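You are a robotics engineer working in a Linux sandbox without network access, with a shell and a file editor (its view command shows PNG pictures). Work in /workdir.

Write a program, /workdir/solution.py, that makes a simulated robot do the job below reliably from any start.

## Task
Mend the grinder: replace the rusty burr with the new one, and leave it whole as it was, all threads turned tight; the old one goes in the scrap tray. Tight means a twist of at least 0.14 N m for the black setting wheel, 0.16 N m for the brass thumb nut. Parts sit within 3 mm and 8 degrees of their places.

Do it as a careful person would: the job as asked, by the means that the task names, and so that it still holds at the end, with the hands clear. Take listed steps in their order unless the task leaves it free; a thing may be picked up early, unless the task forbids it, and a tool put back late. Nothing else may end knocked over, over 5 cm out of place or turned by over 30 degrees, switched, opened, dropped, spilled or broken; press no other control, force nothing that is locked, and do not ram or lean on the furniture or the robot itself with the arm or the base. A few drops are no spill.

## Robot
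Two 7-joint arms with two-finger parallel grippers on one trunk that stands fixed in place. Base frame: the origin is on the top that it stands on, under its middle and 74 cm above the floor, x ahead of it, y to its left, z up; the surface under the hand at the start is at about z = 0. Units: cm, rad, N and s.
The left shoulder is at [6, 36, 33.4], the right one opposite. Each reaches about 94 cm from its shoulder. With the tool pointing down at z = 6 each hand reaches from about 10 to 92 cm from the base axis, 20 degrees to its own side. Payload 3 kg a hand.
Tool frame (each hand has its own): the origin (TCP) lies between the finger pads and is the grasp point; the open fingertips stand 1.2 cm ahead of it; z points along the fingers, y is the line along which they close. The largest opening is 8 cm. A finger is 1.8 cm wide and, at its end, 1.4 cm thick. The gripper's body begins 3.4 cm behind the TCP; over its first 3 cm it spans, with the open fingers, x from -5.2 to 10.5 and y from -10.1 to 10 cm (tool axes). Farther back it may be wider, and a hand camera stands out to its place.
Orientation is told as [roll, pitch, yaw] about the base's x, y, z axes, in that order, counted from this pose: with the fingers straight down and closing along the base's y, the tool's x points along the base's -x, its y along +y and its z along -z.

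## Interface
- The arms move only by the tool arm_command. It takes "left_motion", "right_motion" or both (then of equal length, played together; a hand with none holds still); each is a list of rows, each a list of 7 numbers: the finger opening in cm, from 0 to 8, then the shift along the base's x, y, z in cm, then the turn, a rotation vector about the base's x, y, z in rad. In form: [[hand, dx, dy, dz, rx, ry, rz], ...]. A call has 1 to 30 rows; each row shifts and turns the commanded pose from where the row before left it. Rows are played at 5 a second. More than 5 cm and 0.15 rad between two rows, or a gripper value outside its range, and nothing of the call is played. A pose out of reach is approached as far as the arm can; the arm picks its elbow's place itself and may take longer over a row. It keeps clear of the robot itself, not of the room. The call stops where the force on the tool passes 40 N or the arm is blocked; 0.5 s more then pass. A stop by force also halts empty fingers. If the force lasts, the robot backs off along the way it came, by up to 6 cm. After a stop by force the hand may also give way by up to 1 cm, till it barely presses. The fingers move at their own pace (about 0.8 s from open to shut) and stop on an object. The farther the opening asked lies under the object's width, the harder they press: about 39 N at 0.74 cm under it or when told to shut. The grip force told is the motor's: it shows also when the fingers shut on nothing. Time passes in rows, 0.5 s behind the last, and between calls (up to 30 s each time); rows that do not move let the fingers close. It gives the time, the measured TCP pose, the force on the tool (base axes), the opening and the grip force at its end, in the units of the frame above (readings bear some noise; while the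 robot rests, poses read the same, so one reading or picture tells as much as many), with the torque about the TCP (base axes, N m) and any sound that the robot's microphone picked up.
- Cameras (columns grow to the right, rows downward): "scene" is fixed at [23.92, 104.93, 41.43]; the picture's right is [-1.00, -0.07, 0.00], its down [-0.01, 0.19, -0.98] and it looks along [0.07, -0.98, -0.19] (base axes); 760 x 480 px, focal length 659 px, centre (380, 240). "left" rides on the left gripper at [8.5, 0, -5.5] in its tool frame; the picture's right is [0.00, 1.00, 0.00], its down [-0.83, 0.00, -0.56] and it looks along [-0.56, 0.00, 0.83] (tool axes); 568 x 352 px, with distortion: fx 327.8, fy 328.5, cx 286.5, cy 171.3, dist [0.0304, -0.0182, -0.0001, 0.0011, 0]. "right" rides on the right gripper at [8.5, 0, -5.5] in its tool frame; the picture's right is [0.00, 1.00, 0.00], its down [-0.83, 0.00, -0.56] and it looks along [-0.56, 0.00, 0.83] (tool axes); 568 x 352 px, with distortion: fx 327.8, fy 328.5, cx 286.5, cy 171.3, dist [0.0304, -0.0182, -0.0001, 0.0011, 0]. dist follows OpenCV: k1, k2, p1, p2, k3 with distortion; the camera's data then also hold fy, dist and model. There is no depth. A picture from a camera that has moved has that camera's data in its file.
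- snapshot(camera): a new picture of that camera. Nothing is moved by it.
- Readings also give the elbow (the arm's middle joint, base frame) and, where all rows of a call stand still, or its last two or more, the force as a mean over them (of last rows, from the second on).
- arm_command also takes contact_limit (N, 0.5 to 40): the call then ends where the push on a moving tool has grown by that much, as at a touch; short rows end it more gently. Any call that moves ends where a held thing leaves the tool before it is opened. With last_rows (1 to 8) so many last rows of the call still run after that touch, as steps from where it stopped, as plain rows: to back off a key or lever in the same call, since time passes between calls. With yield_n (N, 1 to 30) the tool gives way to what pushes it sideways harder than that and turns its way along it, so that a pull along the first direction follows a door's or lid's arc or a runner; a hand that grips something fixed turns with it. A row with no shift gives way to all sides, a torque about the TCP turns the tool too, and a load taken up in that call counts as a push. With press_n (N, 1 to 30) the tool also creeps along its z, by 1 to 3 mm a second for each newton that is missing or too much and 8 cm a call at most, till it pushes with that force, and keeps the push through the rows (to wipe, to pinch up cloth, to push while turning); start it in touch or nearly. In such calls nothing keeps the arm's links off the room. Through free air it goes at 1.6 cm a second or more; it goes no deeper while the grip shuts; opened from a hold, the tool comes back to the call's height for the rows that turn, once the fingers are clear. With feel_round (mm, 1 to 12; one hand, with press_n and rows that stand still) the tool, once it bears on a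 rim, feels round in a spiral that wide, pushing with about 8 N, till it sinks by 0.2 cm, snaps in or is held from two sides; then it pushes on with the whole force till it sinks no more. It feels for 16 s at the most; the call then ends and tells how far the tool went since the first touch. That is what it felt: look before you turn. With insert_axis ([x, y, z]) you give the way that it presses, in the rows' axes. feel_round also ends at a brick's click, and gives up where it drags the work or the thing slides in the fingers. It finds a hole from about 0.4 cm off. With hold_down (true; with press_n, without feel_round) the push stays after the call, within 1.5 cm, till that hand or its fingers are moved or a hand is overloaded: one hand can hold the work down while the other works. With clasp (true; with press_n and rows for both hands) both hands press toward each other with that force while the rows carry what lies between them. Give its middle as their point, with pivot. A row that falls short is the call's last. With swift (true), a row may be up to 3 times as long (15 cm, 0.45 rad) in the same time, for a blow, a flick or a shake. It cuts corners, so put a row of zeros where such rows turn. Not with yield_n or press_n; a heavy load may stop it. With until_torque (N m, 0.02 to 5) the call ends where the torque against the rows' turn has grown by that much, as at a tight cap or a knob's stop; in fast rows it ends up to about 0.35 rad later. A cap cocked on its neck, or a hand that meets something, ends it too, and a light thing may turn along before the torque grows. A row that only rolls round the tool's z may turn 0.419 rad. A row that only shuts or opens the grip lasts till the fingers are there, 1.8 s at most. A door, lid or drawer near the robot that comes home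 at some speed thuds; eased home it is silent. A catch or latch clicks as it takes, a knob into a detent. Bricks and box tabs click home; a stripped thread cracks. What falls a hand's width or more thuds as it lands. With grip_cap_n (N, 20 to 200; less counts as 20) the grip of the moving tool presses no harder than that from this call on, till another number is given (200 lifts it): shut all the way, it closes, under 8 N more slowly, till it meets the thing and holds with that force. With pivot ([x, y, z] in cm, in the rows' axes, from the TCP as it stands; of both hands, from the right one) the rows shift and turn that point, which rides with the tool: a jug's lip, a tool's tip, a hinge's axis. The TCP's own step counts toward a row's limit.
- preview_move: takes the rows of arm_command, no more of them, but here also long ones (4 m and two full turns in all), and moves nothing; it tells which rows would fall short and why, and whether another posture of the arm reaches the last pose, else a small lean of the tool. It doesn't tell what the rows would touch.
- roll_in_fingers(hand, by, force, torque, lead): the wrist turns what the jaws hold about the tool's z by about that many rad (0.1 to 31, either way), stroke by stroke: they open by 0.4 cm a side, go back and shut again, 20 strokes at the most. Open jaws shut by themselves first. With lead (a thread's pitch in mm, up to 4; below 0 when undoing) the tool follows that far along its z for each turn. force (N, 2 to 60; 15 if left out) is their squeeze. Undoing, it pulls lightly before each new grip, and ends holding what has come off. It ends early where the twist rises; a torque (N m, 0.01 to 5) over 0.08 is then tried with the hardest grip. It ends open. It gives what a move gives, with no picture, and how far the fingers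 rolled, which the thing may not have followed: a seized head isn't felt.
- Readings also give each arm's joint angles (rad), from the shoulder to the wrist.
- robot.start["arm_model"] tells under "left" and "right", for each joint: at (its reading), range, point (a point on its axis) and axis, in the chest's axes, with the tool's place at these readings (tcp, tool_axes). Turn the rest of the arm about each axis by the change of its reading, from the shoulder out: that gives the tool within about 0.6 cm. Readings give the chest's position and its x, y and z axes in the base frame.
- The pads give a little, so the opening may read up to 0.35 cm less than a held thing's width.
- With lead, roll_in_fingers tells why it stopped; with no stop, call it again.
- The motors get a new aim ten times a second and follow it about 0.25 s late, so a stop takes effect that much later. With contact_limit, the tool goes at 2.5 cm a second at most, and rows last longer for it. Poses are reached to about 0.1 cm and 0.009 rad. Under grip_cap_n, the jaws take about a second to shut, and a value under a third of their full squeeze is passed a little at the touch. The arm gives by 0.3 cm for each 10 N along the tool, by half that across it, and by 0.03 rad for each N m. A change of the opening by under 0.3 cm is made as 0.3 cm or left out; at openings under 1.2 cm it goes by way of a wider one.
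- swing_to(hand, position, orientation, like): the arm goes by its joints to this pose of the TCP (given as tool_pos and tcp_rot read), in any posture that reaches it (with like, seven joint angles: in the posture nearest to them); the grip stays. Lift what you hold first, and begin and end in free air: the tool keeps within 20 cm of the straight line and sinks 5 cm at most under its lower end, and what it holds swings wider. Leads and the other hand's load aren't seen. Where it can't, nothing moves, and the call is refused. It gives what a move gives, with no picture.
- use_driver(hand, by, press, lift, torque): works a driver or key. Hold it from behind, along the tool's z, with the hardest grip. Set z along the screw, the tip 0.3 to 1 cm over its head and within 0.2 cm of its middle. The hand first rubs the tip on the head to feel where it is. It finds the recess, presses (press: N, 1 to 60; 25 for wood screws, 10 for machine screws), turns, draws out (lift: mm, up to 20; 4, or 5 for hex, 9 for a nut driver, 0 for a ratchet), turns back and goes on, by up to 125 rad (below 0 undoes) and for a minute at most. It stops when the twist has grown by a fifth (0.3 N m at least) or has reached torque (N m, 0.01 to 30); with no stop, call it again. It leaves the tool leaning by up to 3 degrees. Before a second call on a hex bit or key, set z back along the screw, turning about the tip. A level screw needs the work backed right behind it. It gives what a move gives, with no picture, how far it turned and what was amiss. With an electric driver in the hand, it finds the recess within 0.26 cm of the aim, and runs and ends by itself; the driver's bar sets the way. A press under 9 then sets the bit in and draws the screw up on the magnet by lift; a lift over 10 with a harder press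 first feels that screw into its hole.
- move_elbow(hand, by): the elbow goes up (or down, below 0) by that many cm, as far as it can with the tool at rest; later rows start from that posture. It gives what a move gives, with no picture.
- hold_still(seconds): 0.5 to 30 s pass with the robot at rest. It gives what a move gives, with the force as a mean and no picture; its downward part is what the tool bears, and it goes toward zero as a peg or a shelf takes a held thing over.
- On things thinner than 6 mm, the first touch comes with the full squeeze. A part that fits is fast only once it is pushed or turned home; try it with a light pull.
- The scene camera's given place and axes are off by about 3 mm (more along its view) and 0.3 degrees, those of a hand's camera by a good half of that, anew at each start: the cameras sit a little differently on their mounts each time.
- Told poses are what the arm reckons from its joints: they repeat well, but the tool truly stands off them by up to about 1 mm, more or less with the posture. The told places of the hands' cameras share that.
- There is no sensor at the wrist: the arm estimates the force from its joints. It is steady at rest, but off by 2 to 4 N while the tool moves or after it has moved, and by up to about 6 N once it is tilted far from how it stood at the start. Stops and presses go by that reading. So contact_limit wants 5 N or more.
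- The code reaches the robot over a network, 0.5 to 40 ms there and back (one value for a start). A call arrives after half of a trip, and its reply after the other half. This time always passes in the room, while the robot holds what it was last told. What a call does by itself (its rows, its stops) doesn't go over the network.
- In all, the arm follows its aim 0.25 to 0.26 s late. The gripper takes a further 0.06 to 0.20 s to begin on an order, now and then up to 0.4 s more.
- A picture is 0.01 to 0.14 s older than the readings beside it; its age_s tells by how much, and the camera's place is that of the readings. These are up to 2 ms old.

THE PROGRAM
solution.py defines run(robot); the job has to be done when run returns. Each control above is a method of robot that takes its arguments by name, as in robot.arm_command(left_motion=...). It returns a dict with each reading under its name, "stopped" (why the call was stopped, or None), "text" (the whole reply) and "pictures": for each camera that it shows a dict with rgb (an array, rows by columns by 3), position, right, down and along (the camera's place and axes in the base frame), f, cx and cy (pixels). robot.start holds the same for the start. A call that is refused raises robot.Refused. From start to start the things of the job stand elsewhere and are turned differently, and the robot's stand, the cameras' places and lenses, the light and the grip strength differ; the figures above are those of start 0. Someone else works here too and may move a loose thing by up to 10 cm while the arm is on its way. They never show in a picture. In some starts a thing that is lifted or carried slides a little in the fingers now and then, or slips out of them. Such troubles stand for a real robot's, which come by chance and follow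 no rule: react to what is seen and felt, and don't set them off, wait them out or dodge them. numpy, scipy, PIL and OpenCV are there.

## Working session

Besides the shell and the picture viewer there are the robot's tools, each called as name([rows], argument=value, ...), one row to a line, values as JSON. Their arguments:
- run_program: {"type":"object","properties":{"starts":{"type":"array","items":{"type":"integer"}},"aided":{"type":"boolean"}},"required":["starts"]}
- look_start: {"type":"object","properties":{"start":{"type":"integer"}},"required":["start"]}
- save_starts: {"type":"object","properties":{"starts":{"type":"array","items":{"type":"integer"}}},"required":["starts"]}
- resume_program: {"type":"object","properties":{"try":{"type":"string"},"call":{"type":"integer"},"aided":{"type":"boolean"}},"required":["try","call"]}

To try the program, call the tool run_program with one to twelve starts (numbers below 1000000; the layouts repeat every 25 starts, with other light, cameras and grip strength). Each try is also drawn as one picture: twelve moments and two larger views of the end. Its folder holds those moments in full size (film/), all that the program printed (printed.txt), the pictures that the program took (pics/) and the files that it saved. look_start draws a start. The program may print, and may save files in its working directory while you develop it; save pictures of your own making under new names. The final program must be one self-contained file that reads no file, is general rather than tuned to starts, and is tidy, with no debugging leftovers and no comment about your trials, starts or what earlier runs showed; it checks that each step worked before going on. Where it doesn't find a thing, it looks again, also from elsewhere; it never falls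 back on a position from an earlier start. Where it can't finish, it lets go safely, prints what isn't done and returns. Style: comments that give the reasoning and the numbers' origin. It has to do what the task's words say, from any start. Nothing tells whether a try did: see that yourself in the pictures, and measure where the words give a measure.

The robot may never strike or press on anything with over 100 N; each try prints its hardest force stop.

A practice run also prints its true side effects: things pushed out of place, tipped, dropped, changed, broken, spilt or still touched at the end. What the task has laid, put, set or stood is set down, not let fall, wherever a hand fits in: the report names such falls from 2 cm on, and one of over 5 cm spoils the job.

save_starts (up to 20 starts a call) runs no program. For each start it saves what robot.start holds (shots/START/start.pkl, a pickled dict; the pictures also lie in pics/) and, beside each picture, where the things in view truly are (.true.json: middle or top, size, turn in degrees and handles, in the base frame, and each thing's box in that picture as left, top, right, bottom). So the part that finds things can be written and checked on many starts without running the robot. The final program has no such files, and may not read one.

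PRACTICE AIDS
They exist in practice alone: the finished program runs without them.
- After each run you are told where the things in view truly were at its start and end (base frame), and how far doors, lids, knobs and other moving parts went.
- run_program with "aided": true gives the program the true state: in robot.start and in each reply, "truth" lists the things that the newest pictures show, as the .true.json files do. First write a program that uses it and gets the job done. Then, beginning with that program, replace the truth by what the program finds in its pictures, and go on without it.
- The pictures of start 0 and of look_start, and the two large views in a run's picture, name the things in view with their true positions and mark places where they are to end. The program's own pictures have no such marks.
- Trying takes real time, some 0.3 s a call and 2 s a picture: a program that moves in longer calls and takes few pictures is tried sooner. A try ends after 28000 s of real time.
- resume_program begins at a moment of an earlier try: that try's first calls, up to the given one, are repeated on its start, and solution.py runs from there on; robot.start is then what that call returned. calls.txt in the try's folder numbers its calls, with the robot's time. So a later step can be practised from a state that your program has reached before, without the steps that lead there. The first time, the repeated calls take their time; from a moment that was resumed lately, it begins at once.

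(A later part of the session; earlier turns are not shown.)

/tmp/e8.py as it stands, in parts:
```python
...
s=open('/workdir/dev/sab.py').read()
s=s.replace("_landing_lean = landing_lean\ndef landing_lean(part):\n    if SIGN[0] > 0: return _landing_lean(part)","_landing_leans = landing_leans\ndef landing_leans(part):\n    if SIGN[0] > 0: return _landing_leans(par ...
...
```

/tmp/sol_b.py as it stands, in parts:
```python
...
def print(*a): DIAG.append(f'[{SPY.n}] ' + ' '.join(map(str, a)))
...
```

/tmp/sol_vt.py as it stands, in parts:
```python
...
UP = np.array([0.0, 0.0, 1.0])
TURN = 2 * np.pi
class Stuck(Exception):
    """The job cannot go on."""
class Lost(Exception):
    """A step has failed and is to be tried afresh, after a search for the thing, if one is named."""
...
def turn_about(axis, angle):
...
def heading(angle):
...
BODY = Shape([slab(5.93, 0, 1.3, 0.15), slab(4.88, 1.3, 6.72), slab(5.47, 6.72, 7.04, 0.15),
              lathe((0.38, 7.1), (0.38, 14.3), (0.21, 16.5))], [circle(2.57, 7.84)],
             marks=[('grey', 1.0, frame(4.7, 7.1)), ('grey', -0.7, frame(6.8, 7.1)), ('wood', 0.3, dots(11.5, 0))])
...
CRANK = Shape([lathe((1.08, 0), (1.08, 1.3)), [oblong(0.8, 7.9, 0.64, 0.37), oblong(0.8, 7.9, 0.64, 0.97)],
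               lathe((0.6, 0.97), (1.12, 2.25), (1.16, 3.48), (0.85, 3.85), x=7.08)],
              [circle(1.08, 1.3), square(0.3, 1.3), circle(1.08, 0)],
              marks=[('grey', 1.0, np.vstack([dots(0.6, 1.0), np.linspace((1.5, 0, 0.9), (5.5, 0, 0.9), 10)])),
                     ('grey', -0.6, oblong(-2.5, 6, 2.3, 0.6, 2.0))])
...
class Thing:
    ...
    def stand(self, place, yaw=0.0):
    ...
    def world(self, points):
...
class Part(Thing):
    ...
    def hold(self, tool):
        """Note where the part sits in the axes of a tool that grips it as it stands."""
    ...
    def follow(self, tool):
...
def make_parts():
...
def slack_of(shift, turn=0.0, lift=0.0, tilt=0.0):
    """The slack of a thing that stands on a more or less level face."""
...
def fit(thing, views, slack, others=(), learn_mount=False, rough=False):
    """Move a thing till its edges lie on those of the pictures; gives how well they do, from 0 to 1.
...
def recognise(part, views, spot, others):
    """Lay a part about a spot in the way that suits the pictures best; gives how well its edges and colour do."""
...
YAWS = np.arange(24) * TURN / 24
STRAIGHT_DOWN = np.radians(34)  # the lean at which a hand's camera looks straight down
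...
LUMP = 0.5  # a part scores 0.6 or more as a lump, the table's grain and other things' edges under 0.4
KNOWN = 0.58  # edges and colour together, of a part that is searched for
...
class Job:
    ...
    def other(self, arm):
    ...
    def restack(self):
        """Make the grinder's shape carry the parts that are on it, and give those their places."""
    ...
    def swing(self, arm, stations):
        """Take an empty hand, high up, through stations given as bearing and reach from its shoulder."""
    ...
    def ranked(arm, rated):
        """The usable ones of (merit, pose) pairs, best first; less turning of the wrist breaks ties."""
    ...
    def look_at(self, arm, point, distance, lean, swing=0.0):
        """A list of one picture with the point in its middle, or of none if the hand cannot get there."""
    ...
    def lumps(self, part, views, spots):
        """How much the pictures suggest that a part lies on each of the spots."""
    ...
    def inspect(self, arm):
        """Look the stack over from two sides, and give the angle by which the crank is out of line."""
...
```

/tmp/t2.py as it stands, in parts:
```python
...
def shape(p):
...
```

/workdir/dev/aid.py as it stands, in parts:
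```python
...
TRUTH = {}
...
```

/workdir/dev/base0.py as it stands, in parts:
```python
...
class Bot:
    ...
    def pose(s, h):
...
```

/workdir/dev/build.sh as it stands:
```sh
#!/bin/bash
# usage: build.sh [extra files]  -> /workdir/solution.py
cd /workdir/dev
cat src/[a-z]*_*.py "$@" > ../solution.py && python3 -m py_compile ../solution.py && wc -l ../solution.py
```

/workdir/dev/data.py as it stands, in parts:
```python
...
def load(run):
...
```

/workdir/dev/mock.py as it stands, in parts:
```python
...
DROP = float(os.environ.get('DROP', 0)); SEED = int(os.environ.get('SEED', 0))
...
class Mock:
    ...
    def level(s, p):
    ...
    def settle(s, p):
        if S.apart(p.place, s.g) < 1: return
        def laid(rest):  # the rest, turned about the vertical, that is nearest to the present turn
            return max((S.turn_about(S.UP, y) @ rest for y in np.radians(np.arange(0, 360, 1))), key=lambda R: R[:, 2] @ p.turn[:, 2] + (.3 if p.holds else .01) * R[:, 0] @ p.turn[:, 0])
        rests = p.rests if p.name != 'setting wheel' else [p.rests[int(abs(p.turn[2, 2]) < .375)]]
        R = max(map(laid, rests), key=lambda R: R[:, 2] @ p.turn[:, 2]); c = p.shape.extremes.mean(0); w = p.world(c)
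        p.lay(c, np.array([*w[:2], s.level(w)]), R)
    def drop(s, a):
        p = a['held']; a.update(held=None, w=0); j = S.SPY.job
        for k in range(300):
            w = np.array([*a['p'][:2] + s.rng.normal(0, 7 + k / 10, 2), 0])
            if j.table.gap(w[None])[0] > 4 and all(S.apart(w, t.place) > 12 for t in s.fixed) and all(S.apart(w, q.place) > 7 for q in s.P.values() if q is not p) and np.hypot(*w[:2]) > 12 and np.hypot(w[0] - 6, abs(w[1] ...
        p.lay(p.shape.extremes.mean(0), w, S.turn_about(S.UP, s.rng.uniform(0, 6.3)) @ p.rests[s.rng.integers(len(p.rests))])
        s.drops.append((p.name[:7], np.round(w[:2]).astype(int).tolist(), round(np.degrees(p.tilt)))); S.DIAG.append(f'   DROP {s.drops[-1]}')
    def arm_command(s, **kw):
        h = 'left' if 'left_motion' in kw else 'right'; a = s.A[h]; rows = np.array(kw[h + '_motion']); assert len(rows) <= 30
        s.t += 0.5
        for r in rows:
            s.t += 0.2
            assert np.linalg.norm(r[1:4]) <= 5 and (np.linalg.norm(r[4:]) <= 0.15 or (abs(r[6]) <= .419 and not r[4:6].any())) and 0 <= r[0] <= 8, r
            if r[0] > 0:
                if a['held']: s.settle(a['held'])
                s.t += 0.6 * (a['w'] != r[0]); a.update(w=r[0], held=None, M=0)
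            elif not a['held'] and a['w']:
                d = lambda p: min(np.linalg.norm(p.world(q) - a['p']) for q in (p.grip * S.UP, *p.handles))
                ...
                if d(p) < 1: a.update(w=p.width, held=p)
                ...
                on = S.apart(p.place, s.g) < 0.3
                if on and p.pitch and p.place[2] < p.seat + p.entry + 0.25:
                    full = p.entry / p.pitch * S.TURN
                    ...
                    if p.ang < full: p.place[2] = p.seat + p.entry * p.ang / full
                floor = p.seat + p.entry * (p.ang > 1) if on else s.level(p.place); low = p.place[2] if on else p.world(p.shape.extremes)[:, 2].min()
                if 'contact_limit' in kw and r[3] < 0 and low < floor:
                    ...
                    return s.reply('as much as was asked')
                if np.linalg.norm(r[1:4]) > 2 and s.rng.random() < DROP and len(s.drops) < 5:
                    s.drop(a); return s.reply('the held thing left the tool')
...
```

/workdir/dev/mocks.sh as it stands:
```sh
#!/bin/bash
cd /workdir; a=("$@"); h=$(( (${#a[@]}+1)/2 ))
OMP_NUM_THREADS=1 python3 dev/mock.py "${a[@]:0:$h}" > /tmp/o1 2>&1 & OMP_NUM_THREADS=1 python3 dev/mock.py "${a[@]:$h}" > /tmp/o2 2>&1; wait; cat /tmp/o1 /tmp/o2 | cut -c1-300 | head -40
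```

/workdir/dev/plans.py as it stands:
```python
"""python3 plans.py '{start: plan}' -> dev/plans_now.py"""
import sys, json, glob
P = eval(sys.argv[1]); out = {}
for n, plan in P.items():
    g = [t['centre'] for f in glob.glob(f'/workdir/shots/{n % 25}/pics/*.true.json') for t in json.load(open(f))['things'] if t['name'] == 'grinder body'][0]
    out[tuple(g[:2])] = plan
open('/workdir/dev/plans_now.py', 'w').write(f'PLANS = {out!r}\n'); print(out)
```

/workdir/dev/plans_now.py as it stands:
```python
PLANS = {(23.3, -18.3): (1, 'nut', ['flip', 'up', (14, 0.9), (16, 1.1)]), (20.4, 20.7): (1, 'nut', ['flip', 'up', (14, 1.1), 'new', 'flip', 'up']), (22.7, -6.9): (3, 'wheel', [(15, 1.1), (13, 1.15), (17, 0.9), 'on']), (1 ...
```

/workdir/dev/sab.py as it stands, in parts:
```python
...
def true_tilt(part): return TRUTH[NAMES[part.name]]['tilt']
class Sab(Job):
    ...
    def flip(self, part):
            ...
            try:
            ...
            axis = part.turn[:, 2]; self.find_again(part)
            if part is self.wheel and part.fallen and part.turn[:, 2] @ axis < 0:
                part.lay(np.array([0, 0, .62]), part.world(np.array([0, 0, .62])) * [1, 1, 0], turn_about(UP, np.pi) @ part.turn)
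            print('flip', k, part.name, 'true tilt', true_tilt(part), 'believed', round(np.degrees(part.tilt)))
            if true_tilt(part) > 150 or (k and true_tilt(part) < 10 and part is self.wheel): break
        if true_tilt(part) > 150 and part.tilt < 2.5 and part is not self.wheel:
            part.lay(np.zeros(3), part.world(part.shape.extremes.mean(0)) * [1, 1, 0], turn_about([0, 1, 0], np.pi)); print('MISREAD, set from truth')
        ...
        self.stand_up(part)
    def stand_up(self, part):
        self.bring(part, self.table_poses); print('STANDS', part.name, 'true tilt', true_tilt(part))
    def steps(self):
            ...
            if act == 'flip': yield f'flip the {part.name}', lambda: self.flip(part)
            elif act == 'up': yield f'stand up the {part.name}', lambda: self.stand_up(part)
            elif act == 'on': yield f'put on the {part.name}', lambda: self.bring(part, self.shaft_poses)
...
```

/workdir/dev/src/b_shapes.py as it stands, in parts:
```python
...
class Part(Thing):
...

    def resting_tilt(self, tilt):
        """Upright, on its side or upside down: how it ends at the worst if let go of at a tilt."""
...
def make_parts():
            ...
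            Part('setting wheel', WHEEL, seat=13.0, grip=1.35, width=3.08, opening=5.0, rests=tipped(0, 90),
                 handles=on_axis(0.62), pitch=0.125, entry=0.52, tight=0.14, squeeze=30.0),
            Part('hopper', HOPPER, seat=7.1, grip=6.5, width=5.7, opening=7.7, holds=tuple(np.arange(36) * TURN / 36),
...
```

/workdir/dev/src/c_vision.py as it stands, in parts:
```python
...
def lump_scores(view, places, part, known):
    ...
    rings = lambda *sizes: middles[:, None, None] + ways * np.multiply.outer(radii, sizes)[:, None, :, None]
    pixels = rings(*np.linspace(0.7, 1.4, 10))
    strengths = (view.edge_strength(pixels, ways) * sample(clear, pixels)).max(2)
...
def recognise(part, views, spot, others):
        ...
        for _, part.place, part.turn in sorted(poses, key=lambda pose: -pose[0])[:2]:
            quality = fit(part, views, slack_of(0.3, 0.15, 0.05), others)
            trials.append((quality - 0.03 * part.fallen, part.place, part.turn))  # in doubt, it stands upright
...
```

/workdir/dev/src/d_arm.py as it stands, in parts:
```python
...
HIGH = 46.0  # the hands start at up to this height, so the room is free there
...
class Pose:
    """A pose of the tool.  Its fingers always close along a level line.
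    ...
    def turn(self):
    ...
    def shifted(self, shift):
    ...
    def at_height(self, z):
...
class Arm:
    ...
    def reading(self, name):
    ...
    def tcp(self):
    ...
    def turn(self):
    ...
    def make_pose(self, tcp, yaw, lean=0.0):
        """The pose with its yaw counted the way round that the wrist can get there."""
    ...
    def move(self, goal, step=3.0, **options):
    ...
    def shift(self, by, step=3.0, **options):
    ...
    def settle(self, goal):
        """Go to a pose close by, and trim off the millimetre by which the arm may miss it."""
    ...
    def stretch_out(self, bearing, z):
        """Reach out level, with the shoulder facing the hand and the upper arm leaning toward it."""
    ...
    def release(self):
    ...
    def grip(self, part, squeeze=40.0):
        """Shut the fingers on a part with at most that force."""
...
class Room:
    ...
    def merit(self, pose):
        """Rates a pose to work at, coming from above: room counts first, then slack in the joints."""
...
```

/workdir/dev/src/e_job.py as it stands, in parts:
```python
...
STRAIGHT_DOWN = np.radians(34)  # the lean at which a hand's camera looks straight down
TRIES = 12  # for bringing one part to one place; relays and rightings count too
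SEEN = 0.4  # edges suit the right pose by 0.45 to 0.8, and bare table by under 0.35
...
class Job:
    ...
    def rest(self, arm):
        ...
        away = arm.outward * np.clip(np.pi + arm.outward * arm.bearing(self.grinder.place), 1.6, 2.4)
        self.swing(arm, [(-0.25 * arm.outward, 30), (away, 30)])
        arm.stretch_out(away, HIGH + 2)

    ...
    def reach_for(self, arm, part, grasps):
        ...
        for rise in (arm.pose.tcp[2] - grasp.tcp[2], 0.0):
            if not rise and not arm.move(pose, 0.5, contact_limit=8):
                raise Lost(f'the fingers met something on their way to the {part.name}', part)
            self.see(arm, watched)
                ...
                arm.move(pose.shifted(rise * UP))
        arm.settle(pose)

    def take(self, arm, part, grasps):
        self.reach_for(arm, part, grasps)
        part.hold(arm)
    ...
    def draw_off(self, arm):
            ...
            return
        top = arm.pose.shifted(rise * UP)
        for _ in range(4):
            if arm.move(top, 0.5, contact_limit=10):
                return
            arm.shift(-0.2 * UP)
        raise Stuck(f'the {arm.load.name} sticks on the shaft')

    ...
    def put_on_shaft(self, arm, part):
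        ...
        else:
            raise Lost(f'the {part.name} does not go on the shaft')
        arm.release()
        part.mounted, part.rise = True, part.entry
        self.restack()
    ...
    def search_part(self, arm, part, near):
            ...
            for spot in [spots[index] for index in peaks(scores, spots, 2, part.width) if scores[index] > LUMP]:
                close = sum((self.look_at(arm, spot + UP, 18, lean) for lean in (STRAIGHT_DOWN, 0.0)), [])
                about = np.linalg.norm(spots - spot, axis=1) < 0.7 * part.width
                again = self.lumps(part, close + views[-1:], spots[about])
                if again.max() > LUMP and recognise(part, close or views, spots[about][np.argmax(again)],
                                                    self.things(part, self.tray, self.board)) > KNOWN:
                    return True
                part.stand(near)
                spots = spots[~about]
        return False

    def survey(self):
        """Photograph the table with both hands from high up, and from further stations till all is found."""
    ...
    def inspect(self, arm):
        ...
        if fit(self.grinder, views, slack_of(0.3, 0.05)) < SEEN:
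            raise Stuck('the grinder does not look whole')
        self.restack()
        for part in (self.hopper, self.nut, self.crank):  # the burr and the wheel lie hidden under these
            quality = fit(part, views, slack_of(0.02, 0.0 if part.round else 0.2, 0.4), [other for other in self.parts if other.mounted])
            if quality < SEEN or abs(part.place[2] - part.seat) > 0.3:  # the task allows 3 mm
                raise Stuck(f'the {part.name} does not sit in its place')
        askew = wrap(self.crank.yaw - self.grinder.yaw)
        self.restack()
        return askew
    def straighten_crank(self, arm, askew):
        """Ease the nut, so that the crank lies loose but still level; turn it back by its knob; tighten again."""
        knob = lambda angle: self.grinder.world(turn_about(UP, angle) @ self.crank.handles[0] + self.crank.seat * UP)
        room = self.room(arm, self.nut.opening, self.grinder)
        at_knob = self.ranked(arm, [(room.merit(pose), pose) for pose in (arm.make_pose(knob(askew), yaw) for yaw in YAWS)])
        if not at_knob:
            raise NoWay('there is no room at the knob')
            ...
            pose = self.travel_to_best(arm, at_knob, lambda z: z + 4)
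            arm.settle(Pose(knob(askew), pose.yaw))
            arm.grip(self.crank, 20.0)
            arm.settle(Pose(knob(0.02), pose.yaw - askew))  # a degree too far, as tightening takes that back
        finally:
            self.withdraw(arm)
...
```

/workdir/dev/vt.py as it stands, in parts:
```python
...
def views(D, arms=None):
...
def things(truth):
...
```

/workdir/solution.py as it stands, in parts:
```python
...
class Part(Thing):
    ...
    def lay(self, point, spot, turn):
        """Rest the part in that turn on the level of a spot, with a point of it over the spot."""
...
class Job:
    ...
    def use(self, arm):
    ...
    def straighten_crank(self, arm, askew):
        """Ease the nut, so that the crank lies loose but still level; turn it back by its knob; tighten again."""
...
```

```bash
cd /workdir; python3 - <<'E'
from dev.ed import *
# lumps: the burr's top face counts too
sub(C,"pixels = rings(*np.linspace(0.7, 1.4, 10))","pixels = rings(*np.linspace(0.5, 1.4, 13))  # from the burr's top face out to a part's corners")
sub(C,"quality = fit(part, views, slack_of(0.3, 0.15, 0.05), others)","quality = fit(part, views, slack_of(0.3, 0.15, 0.05, 0.04 * (part.fallen and part.shape is CRANK)), others)")
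sub(E,"""                close = sum((self.look_at(arm, spot + UP, 18, lean) for lean in (STRAIGHT_DOWN, 0.0)), [])
                about = np.linalg.norm(spots - spot, axis=1) < 0.7 * part.width
                again = self.lumps(part, close + views[-1:], spots[about])
                if again.max() > LUMP and recognise(part, close or views, spots[about][np.argmax(again)],
                                                    self.things(part, self.tray, self.board)) > KNOWN:
                    return True
                part.stand(near)
                spots = spots[~about]
""","""                close = sum((self.look_at(arm, spot + UP, 18, lean) for lean in (STRAIGHT_DOWN, 0.0)), [])
                about = np.linalg.norm(spots - spot, axis=1) < 0.7 * part.width
                again, trial = self.lumps(part, close + views[-1:], spots[about]), replace(part)
                if close and again.max() > LUMP and recognise(trial, close, spots[about][np.argmax(again)],
                                                              self.things(part, self.tray, self.board)) > KNOWN:
                    if part is self.wheel and trial.turn[:, 2] @ part.turn[:, 2] < 0:
                        trial.turn_over()  # its faces look alike, so they are taken to point as they last did
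                    part.place, part.turn = trial.place, trial.turn
                    return True
                spots = spots[~about]
""")
sub(B,"""    def resting_tilt(self, tilt):""","""    def turn_over(self):
        middle = self.world(self.handles[0])
        self.turn = self.turn * [1, -1, -1]
        self.place = middle - self.turn @ self.handles[0]

    def resting_tilt(self, tilt):""")
sub(B,"handles=on_axis(0.62), pitch","handles=on_axis(0.62, 0.2, 1.04), pitch")
# draw off
sub(E,"""        top = arm.pose.shifted(rise * UP)
        for _ in range(4):
            if arm.move(top, 0.5, contact_limit=10):
                return
            arm.shift(-0.2 * UP)
""","""        start = arm.pose
        for count in range(1, 13):
            if arm.move(arm.pose.at_height(start.tcp[2] + rise), 0.5, contact_limit=10):
                return
            # A hole that is a millimetre off catches under the shaft's square: back off and try beside, in a spiral.
            arm.move(start.shifted(0.045 * np.sqrt(count) * heading(2.4 * count)).at_height(arm.tcp[2] - 0.3))
""")
# touch at the very end of the way down
sub(E,"""            if not rise and not arm.move(pose, 0.5, contact_limit=8):
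""","""            if not rise and not arm.move(pose, 0.5, contact_limit=8) and arm.tcp[2] > pose.tcp[2] + 0.15:
""")
# upside-down wheel
sub(E,"""            raise Lost(f'the {part.name} does not go on the shaft')
        arm.release()
""","""            raise Lost(f'the {part.name} does not go on the shaft', part)
        part.follow(arm)
        if part is self.wheel and part.place[2] < part.seat + part.entry / 2:
            part.turn_over()
            part.hold(arm)
            raise Lost('the setting wheel slides over its thread, so it is upside down')
        arm.release()
""")
sub(E,"TRIES = 12 ","TRIES = 16 ")
# wound-up shoulder
sub(E,"""        self.swing(arm, [(-0.25 * arm.outward, 30), (away, 30)])
""","""        ahead = -0.25 * arm.outward
        if abs(arm.reading('joint angles')[2]) > TURN / 4:  # the shoulder has its back to the hand, and would run out of range
            self.swing(arm, [(ahead, 60)])
            arm.stretch_out(ahead, HIGH + 2)
        self.swing(arm, [(ahead, 30), (away, 30)])
""")
# inspection
sub(E,"""            raise Stuck('the grinder does not look whole')
        self.restack()
        for part in (self.hopper, self.nut, self.crank):  # the burr and the wheel lie hidden under these
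            quality = fit(part, views, slack_of(0.02, 0.0 if part.round else 0.2, 0.4), [other for other in self.parts if other.mounted])
""","""            raise Stuck('the grinder does not look whole')
        stack = [part for part in self.parts if part.mounted]
        self.grinder.shape = BODY  # its yaw is to come from the body alone
        fit(self.grinder, views, slack_of(0.05, 0.04), stack)
        self.restack()
        for part in (self.hopper, self.nut, self.crank):  # the burr and the wheel lie hidden under these
            quality = fit(part, views, slack_of(0.02, 0.0 if part.round else 0.2, 0.4), stack)
""")
sub(E,"""        knob = lambda angle: self.grinder.world(turn_about(UP, angle) @ self.crank.handles[0] + self.crank.seat * UP)
        room = self.room(arm, self.nut.opening, self.grinder)
        at_knob = self.ranked(arm, [(room.merit(pose), pose) for pose in (arm.make_pose(knob(askew), yaw) for yaw in YAWS)])
""","""        # It is taken a degree too far, as tightening takes that back.
        knob, goal = (self.crank.world(turn_about(UP, angle) @ self.crank.handles[0]) for angle in (askew, 0.02))
        room = self.room(arm, self.nut.opening, self.grinder)
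        at_knob = self.ranked(arm, [(room.merit(pose), pose) for pose in (arm.make_pose(knob, yaw) for yaw in YAWS)])
""")
sub(E,"""            arm.settle(Pose(knob(askew), pose.yaw))
            arm.grip(self.crank, 20.0)
            arm.settle(Pose(knob(0.02), pose.yaw - askew))  # a degree too far, as tightening takes that back
""","""            arm.settle(pose)
            arm.grip(self.crank, 20.0)
            arm.settle(Pose(goal, pose.yaw - askew))
""")
E
grep -n "def grip" -A9 dev/src/d_arm.py; cat > /tmp/t6.py <<'E'
import sys; sys.path.insert(0,'/workdir/dev')
from vt import *
for run in sorted(glob.glob('/workdir/runs/02[78]_*')):
    D=[d for d in load(run) if 'inspect' in d['why']]
    if len(D)<2: continue
    V=views(load(run)[:4]+D)[4:][:2]
    for v in V: v.mount[:]=v.d['arm']['mount']
    j=S.Job.__new__(S.Job); j.grinder=S.Thing('grinder',S.BODY); j.parts=S.make_parts(); j.nut,j.crank,j.wheel,j.hopper,j.rusty,j.new=j.parts
    j.rusty.mounted=False; j.new.mounted=True; j.grinder.place,j.grinder.turn=D[0]['belief']['grinder'][:2]; j.restack()
    class A: open=lambda s,x:0
    it=iter(V); j.look_at=lambda *a:[next(it)]
    a=j.inspect(A()); t=D[1]['truth']
    print(run[-11:],'askew %.1f'%np.degrees(a),'grinder %.1f'%np.degrees(j.grinder.yaw),'true',t['grinder body']['yaw'],t['crank']['yaw'],t['crank']['centre'],t['grinder body']['centre'])
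E
python3 /tmp/t6.py
```

```text
218:    def grip(self, part, squeeze=40.0):
219-        """Shut the fingers on a part with at most that force."""
220-        self.opening = 0.0
221-        self.command([[0] * 7], grip_cap_n=squeeze)
222-        self.span = self.reading('width')
223-        # The pads give by 0.35 cm at most; a fallen part may be caught anywhere, but is nowhere under 1.2 cm.
224-        if self.span < 0.8 or (abs(self.span - part.width) > 0.35 and not part.tumbled):
225-            raise Lost(f'the fingers did not shut on the {part.name}', part)
226-
227-    def roll(self, yaw, rise=0.0):
028_start52 askew -2.7 grinder -48.7 true -48.0 -52.0 [31.2, -9.1, 16.3] [28.9, -6.2, 8.3]
028_start55 askew -0.6 grinder -115.9 true -116.0 -117.0 [10.3, 12.4, 16.3] [11.9, 15.6, 8.3]
028_start59 askew -1.0 grinder -82.0 true -82.0 -83.0 [22.3, -12.3, 16.3] [21.8, -8.7, 8.3]
```

```bash
cd /workdir; python3 - <<'E'
from dev.ed import *
M='/workdir/dev/mock.py'
sub(M,"rests = p.rests if p.name != 'setting wheel' else [p.rests[int(abs(p.turn[2, 2]) < .375)]]","rests = p.rests if p.name != 'setting wheel' else [p.rests[1] if abs(p.turn[2, 2]) < .375 else p.rests[0] if p.turn[2, 2] > 0 else FLIP]")
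sub(M,"CAM = ","FLIP = np.diag([1., -1, -1])\nCAM = ")
sub(M,"@ p.rests[s.rng.integers(len(p.rests))])","@ (FLIP if p.name == 'setting wheel' and s.rng.random() < float(os.environ.get('FLIP', .4)) else p.rests[s.rng.integers(len(p.rests))]))")
sub(M,"if on and p.pitch and p.place[2] < p.seat + p.entry + 0.25:","if on and p.turn[2, 2] > 0 and p.pitch and p.place[2] < p.seat + p.entry + 0.25:")
sub(M,"floor = p.seat + p.entry * (p.ang > 1) if on else s.level(p.place); low = p.place[2] if on else p.world(p.shape.extremes)[:, 2].min()",
      "floor = p.seat + p.entry * (p.ang > 1 and p.turn[2, 2] > 0) if on else s.level(p.place); low = p.place[2] if on and p.turn[2, 2] > 0 else p.world(p.shape.extremes)[:, 2].min()")
sub(M,"if np.linalg.norm(r[1:4]) > 2 and s.rng.random() < DROP and len(s.drops) < 5:","if np.linalg.norm(r[1:4]) > 2 and s.rng.random() < DROP and len(s.drops) < int(os.environ.get('MAXD', 5)) and os.environ.get('ONLY', '') in p.name:")
E
dev/build.sh aid.py; cp solution.py /tmp/solA.py; time SOL=/tmp/solA.py timeout 570 dev/mocks.sh 25 27 30 44
```

```text
1917 ../solution.py
25 rrrrrrrrrrrr WHOLE [444] DONE cpu 32 t 597 calls 444 retries 0 []
27 llllllllllll WHOLE [446] DONE cpu 49 t 592 calls 446 retries 0 []
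30 rrrrrrlrrrrr WHOLE [461] DONE cpu 30 t 617 calls 461 retries 0 []
44 rrrrrrlrrrrr WHOLE [463] DONE cpu 34 t 626 calls 463 retries 0 []
real	1m22.473s
user	2m22.571s
sys	0m4.528s
```

```bash
cd /workdir; python3 - <<'E'
from dev.ed import *
M='/workdir/dev/sab.py'
sub(M,"""            if part is self.wheel and part.fallen and part.turn[:, 2] @ axis < 0:
                part.lay(np.array([0, 0, .62]), part.world(np.array([0, 0, .62])) * [1, 1, 0], turn_about(UP, np.pi) @ part.turn)
""","")
sub(M,"""            if true_tilt(part) > 150 or (k and true_tilt(part) < 10 and part is self.wheel): break
""","""            if true_tilt(part) > 150 or part.tilt > 3: break
        if part is self.wheel and part.tilt > 3: part.turn_over()
""")
sub(M,"""    def stand_up(self, part):""","""    def skew(self):
        arm = self.mechanic; self.use(arm); a = self.inspect(arm); print('askew', np.degrees(a))
        self.crank.turn = turn_about(UP, -0.1) @ self.crank.turn
        self.straighten_crank(arm, a + 0.1); print('skewed', TRUTH['crank']['yaw'], TRUTH['grinder body']['yaw'])
    def stand_up(self, part):""")
sub(M,"""            elif act == 'up':""","""            elif act == 'skew': yield 'skew', self.skew
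            elif act == 'check': yield 'check', self.check
            elif act == 'up':""")
E
python3 dev/plans.py "{71:(3,'wheel',['flip','on']),82:(2,'crank',[(14,0.9),(16,1.1),(12,-0.6)]),74:(0,'new',['flip','up',(14,1.0)]),69:(1,'nut',['flip','up',(14,1.1),'new','flip','up']),65:(10,'crank',['skew','check']),70:(3,'wheel',['flip','on'])}"; dev/build.sh aid.py sab.py plans_now.py; cp solution.py /tmp/solS.py; time SOL=/tmp/solS.py timeout 570 dev/mocks.sh 46 45 32 40; tail -12 /tmp/mock46.txt | cut -c1-170
```

```text
{(22.7, -6.9): (3, 'wheel', ['flip', 'on']), (17.4, 15.7): (2, 'crank', [(14, 0.9), (16, 1.1), (12, -0.6)]), (18.9, -23.8): (0, 'new', ['flip', 'up', (14, 1.0)]), (20.4, 20.7): (1, 'nut', ['flip', 'up', (14, 1.1), 'new', 'flip', 'up']), (23.3, -18.3): (10, 'crank', ['skew', 'check']), (17.8, -16.2): (3, 'wheel', ['flip', 'on'])}
1983 ../solution.py
46 llllll not whole [412] DONE cpu 135 t 483 calls 412 retries 4 []
45 llllll not whole [413] DONE cpu 130 t 480 calls 413 retries 4 []
32 rrrrrr not whole [277] DONE cpu 149 t 316 calls 277 retries 2 []
40 lllllrrllll WHOLE [516] STOPPED skew: the fingers did not shut on the crank t 671 calls 516 retries 0 []
[223] flip 1 setting wheel true tilt 180 believed 180
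[223] flip the setting wheel ok t=279 call 223 l
[245] Trying again: the setting wheel slides over its thread, so it is upside down.
[254] Trying again: the setting wheel needs a fresh look.
   recognise 268 setting wheel q 1.05 views 2 at [ 33.  -27.    0.7] tilt 0 yaw 0; true [33.0, -27.0, 0.6] 180 -163
[288] Trying again: the setting wheel needs a fresh look.
   recognise 302 setting wheel q 1.09 views 2 at [ 42.5 -17.6   1.5] tilt 90 yaw -135; true [42.5, -17.5, 1.5] 90 45
[322] Trying again: the setting wheel needs a fresh look.
   recognise 336 setting wheel q 1.09 views 2 at [ 36.4 -22.9   0.7] tilt 0 yaw -1; true [36.4, -22.9, 0.6] 0 15
[410] The setting wheel is tight, at 0.30 N m.
[412] put on the setting wheel ok t=483 call 412 l
[412] DONE cpu 135
real	4m28.493s
user	7m37.838s
sys	0m4.970s
```

```bash
cd /workdir; cp -r dev/src /tmp/src_029; (SOL=/tmp/solA.py nohup dev/mocks.sh 26 28 29 31 32 33 34 35 36 37 38 39 40 41 42 43 45 46 49 > /tmp/mocks_a.txt 2>&1 &)
```

```text
(no output)
```

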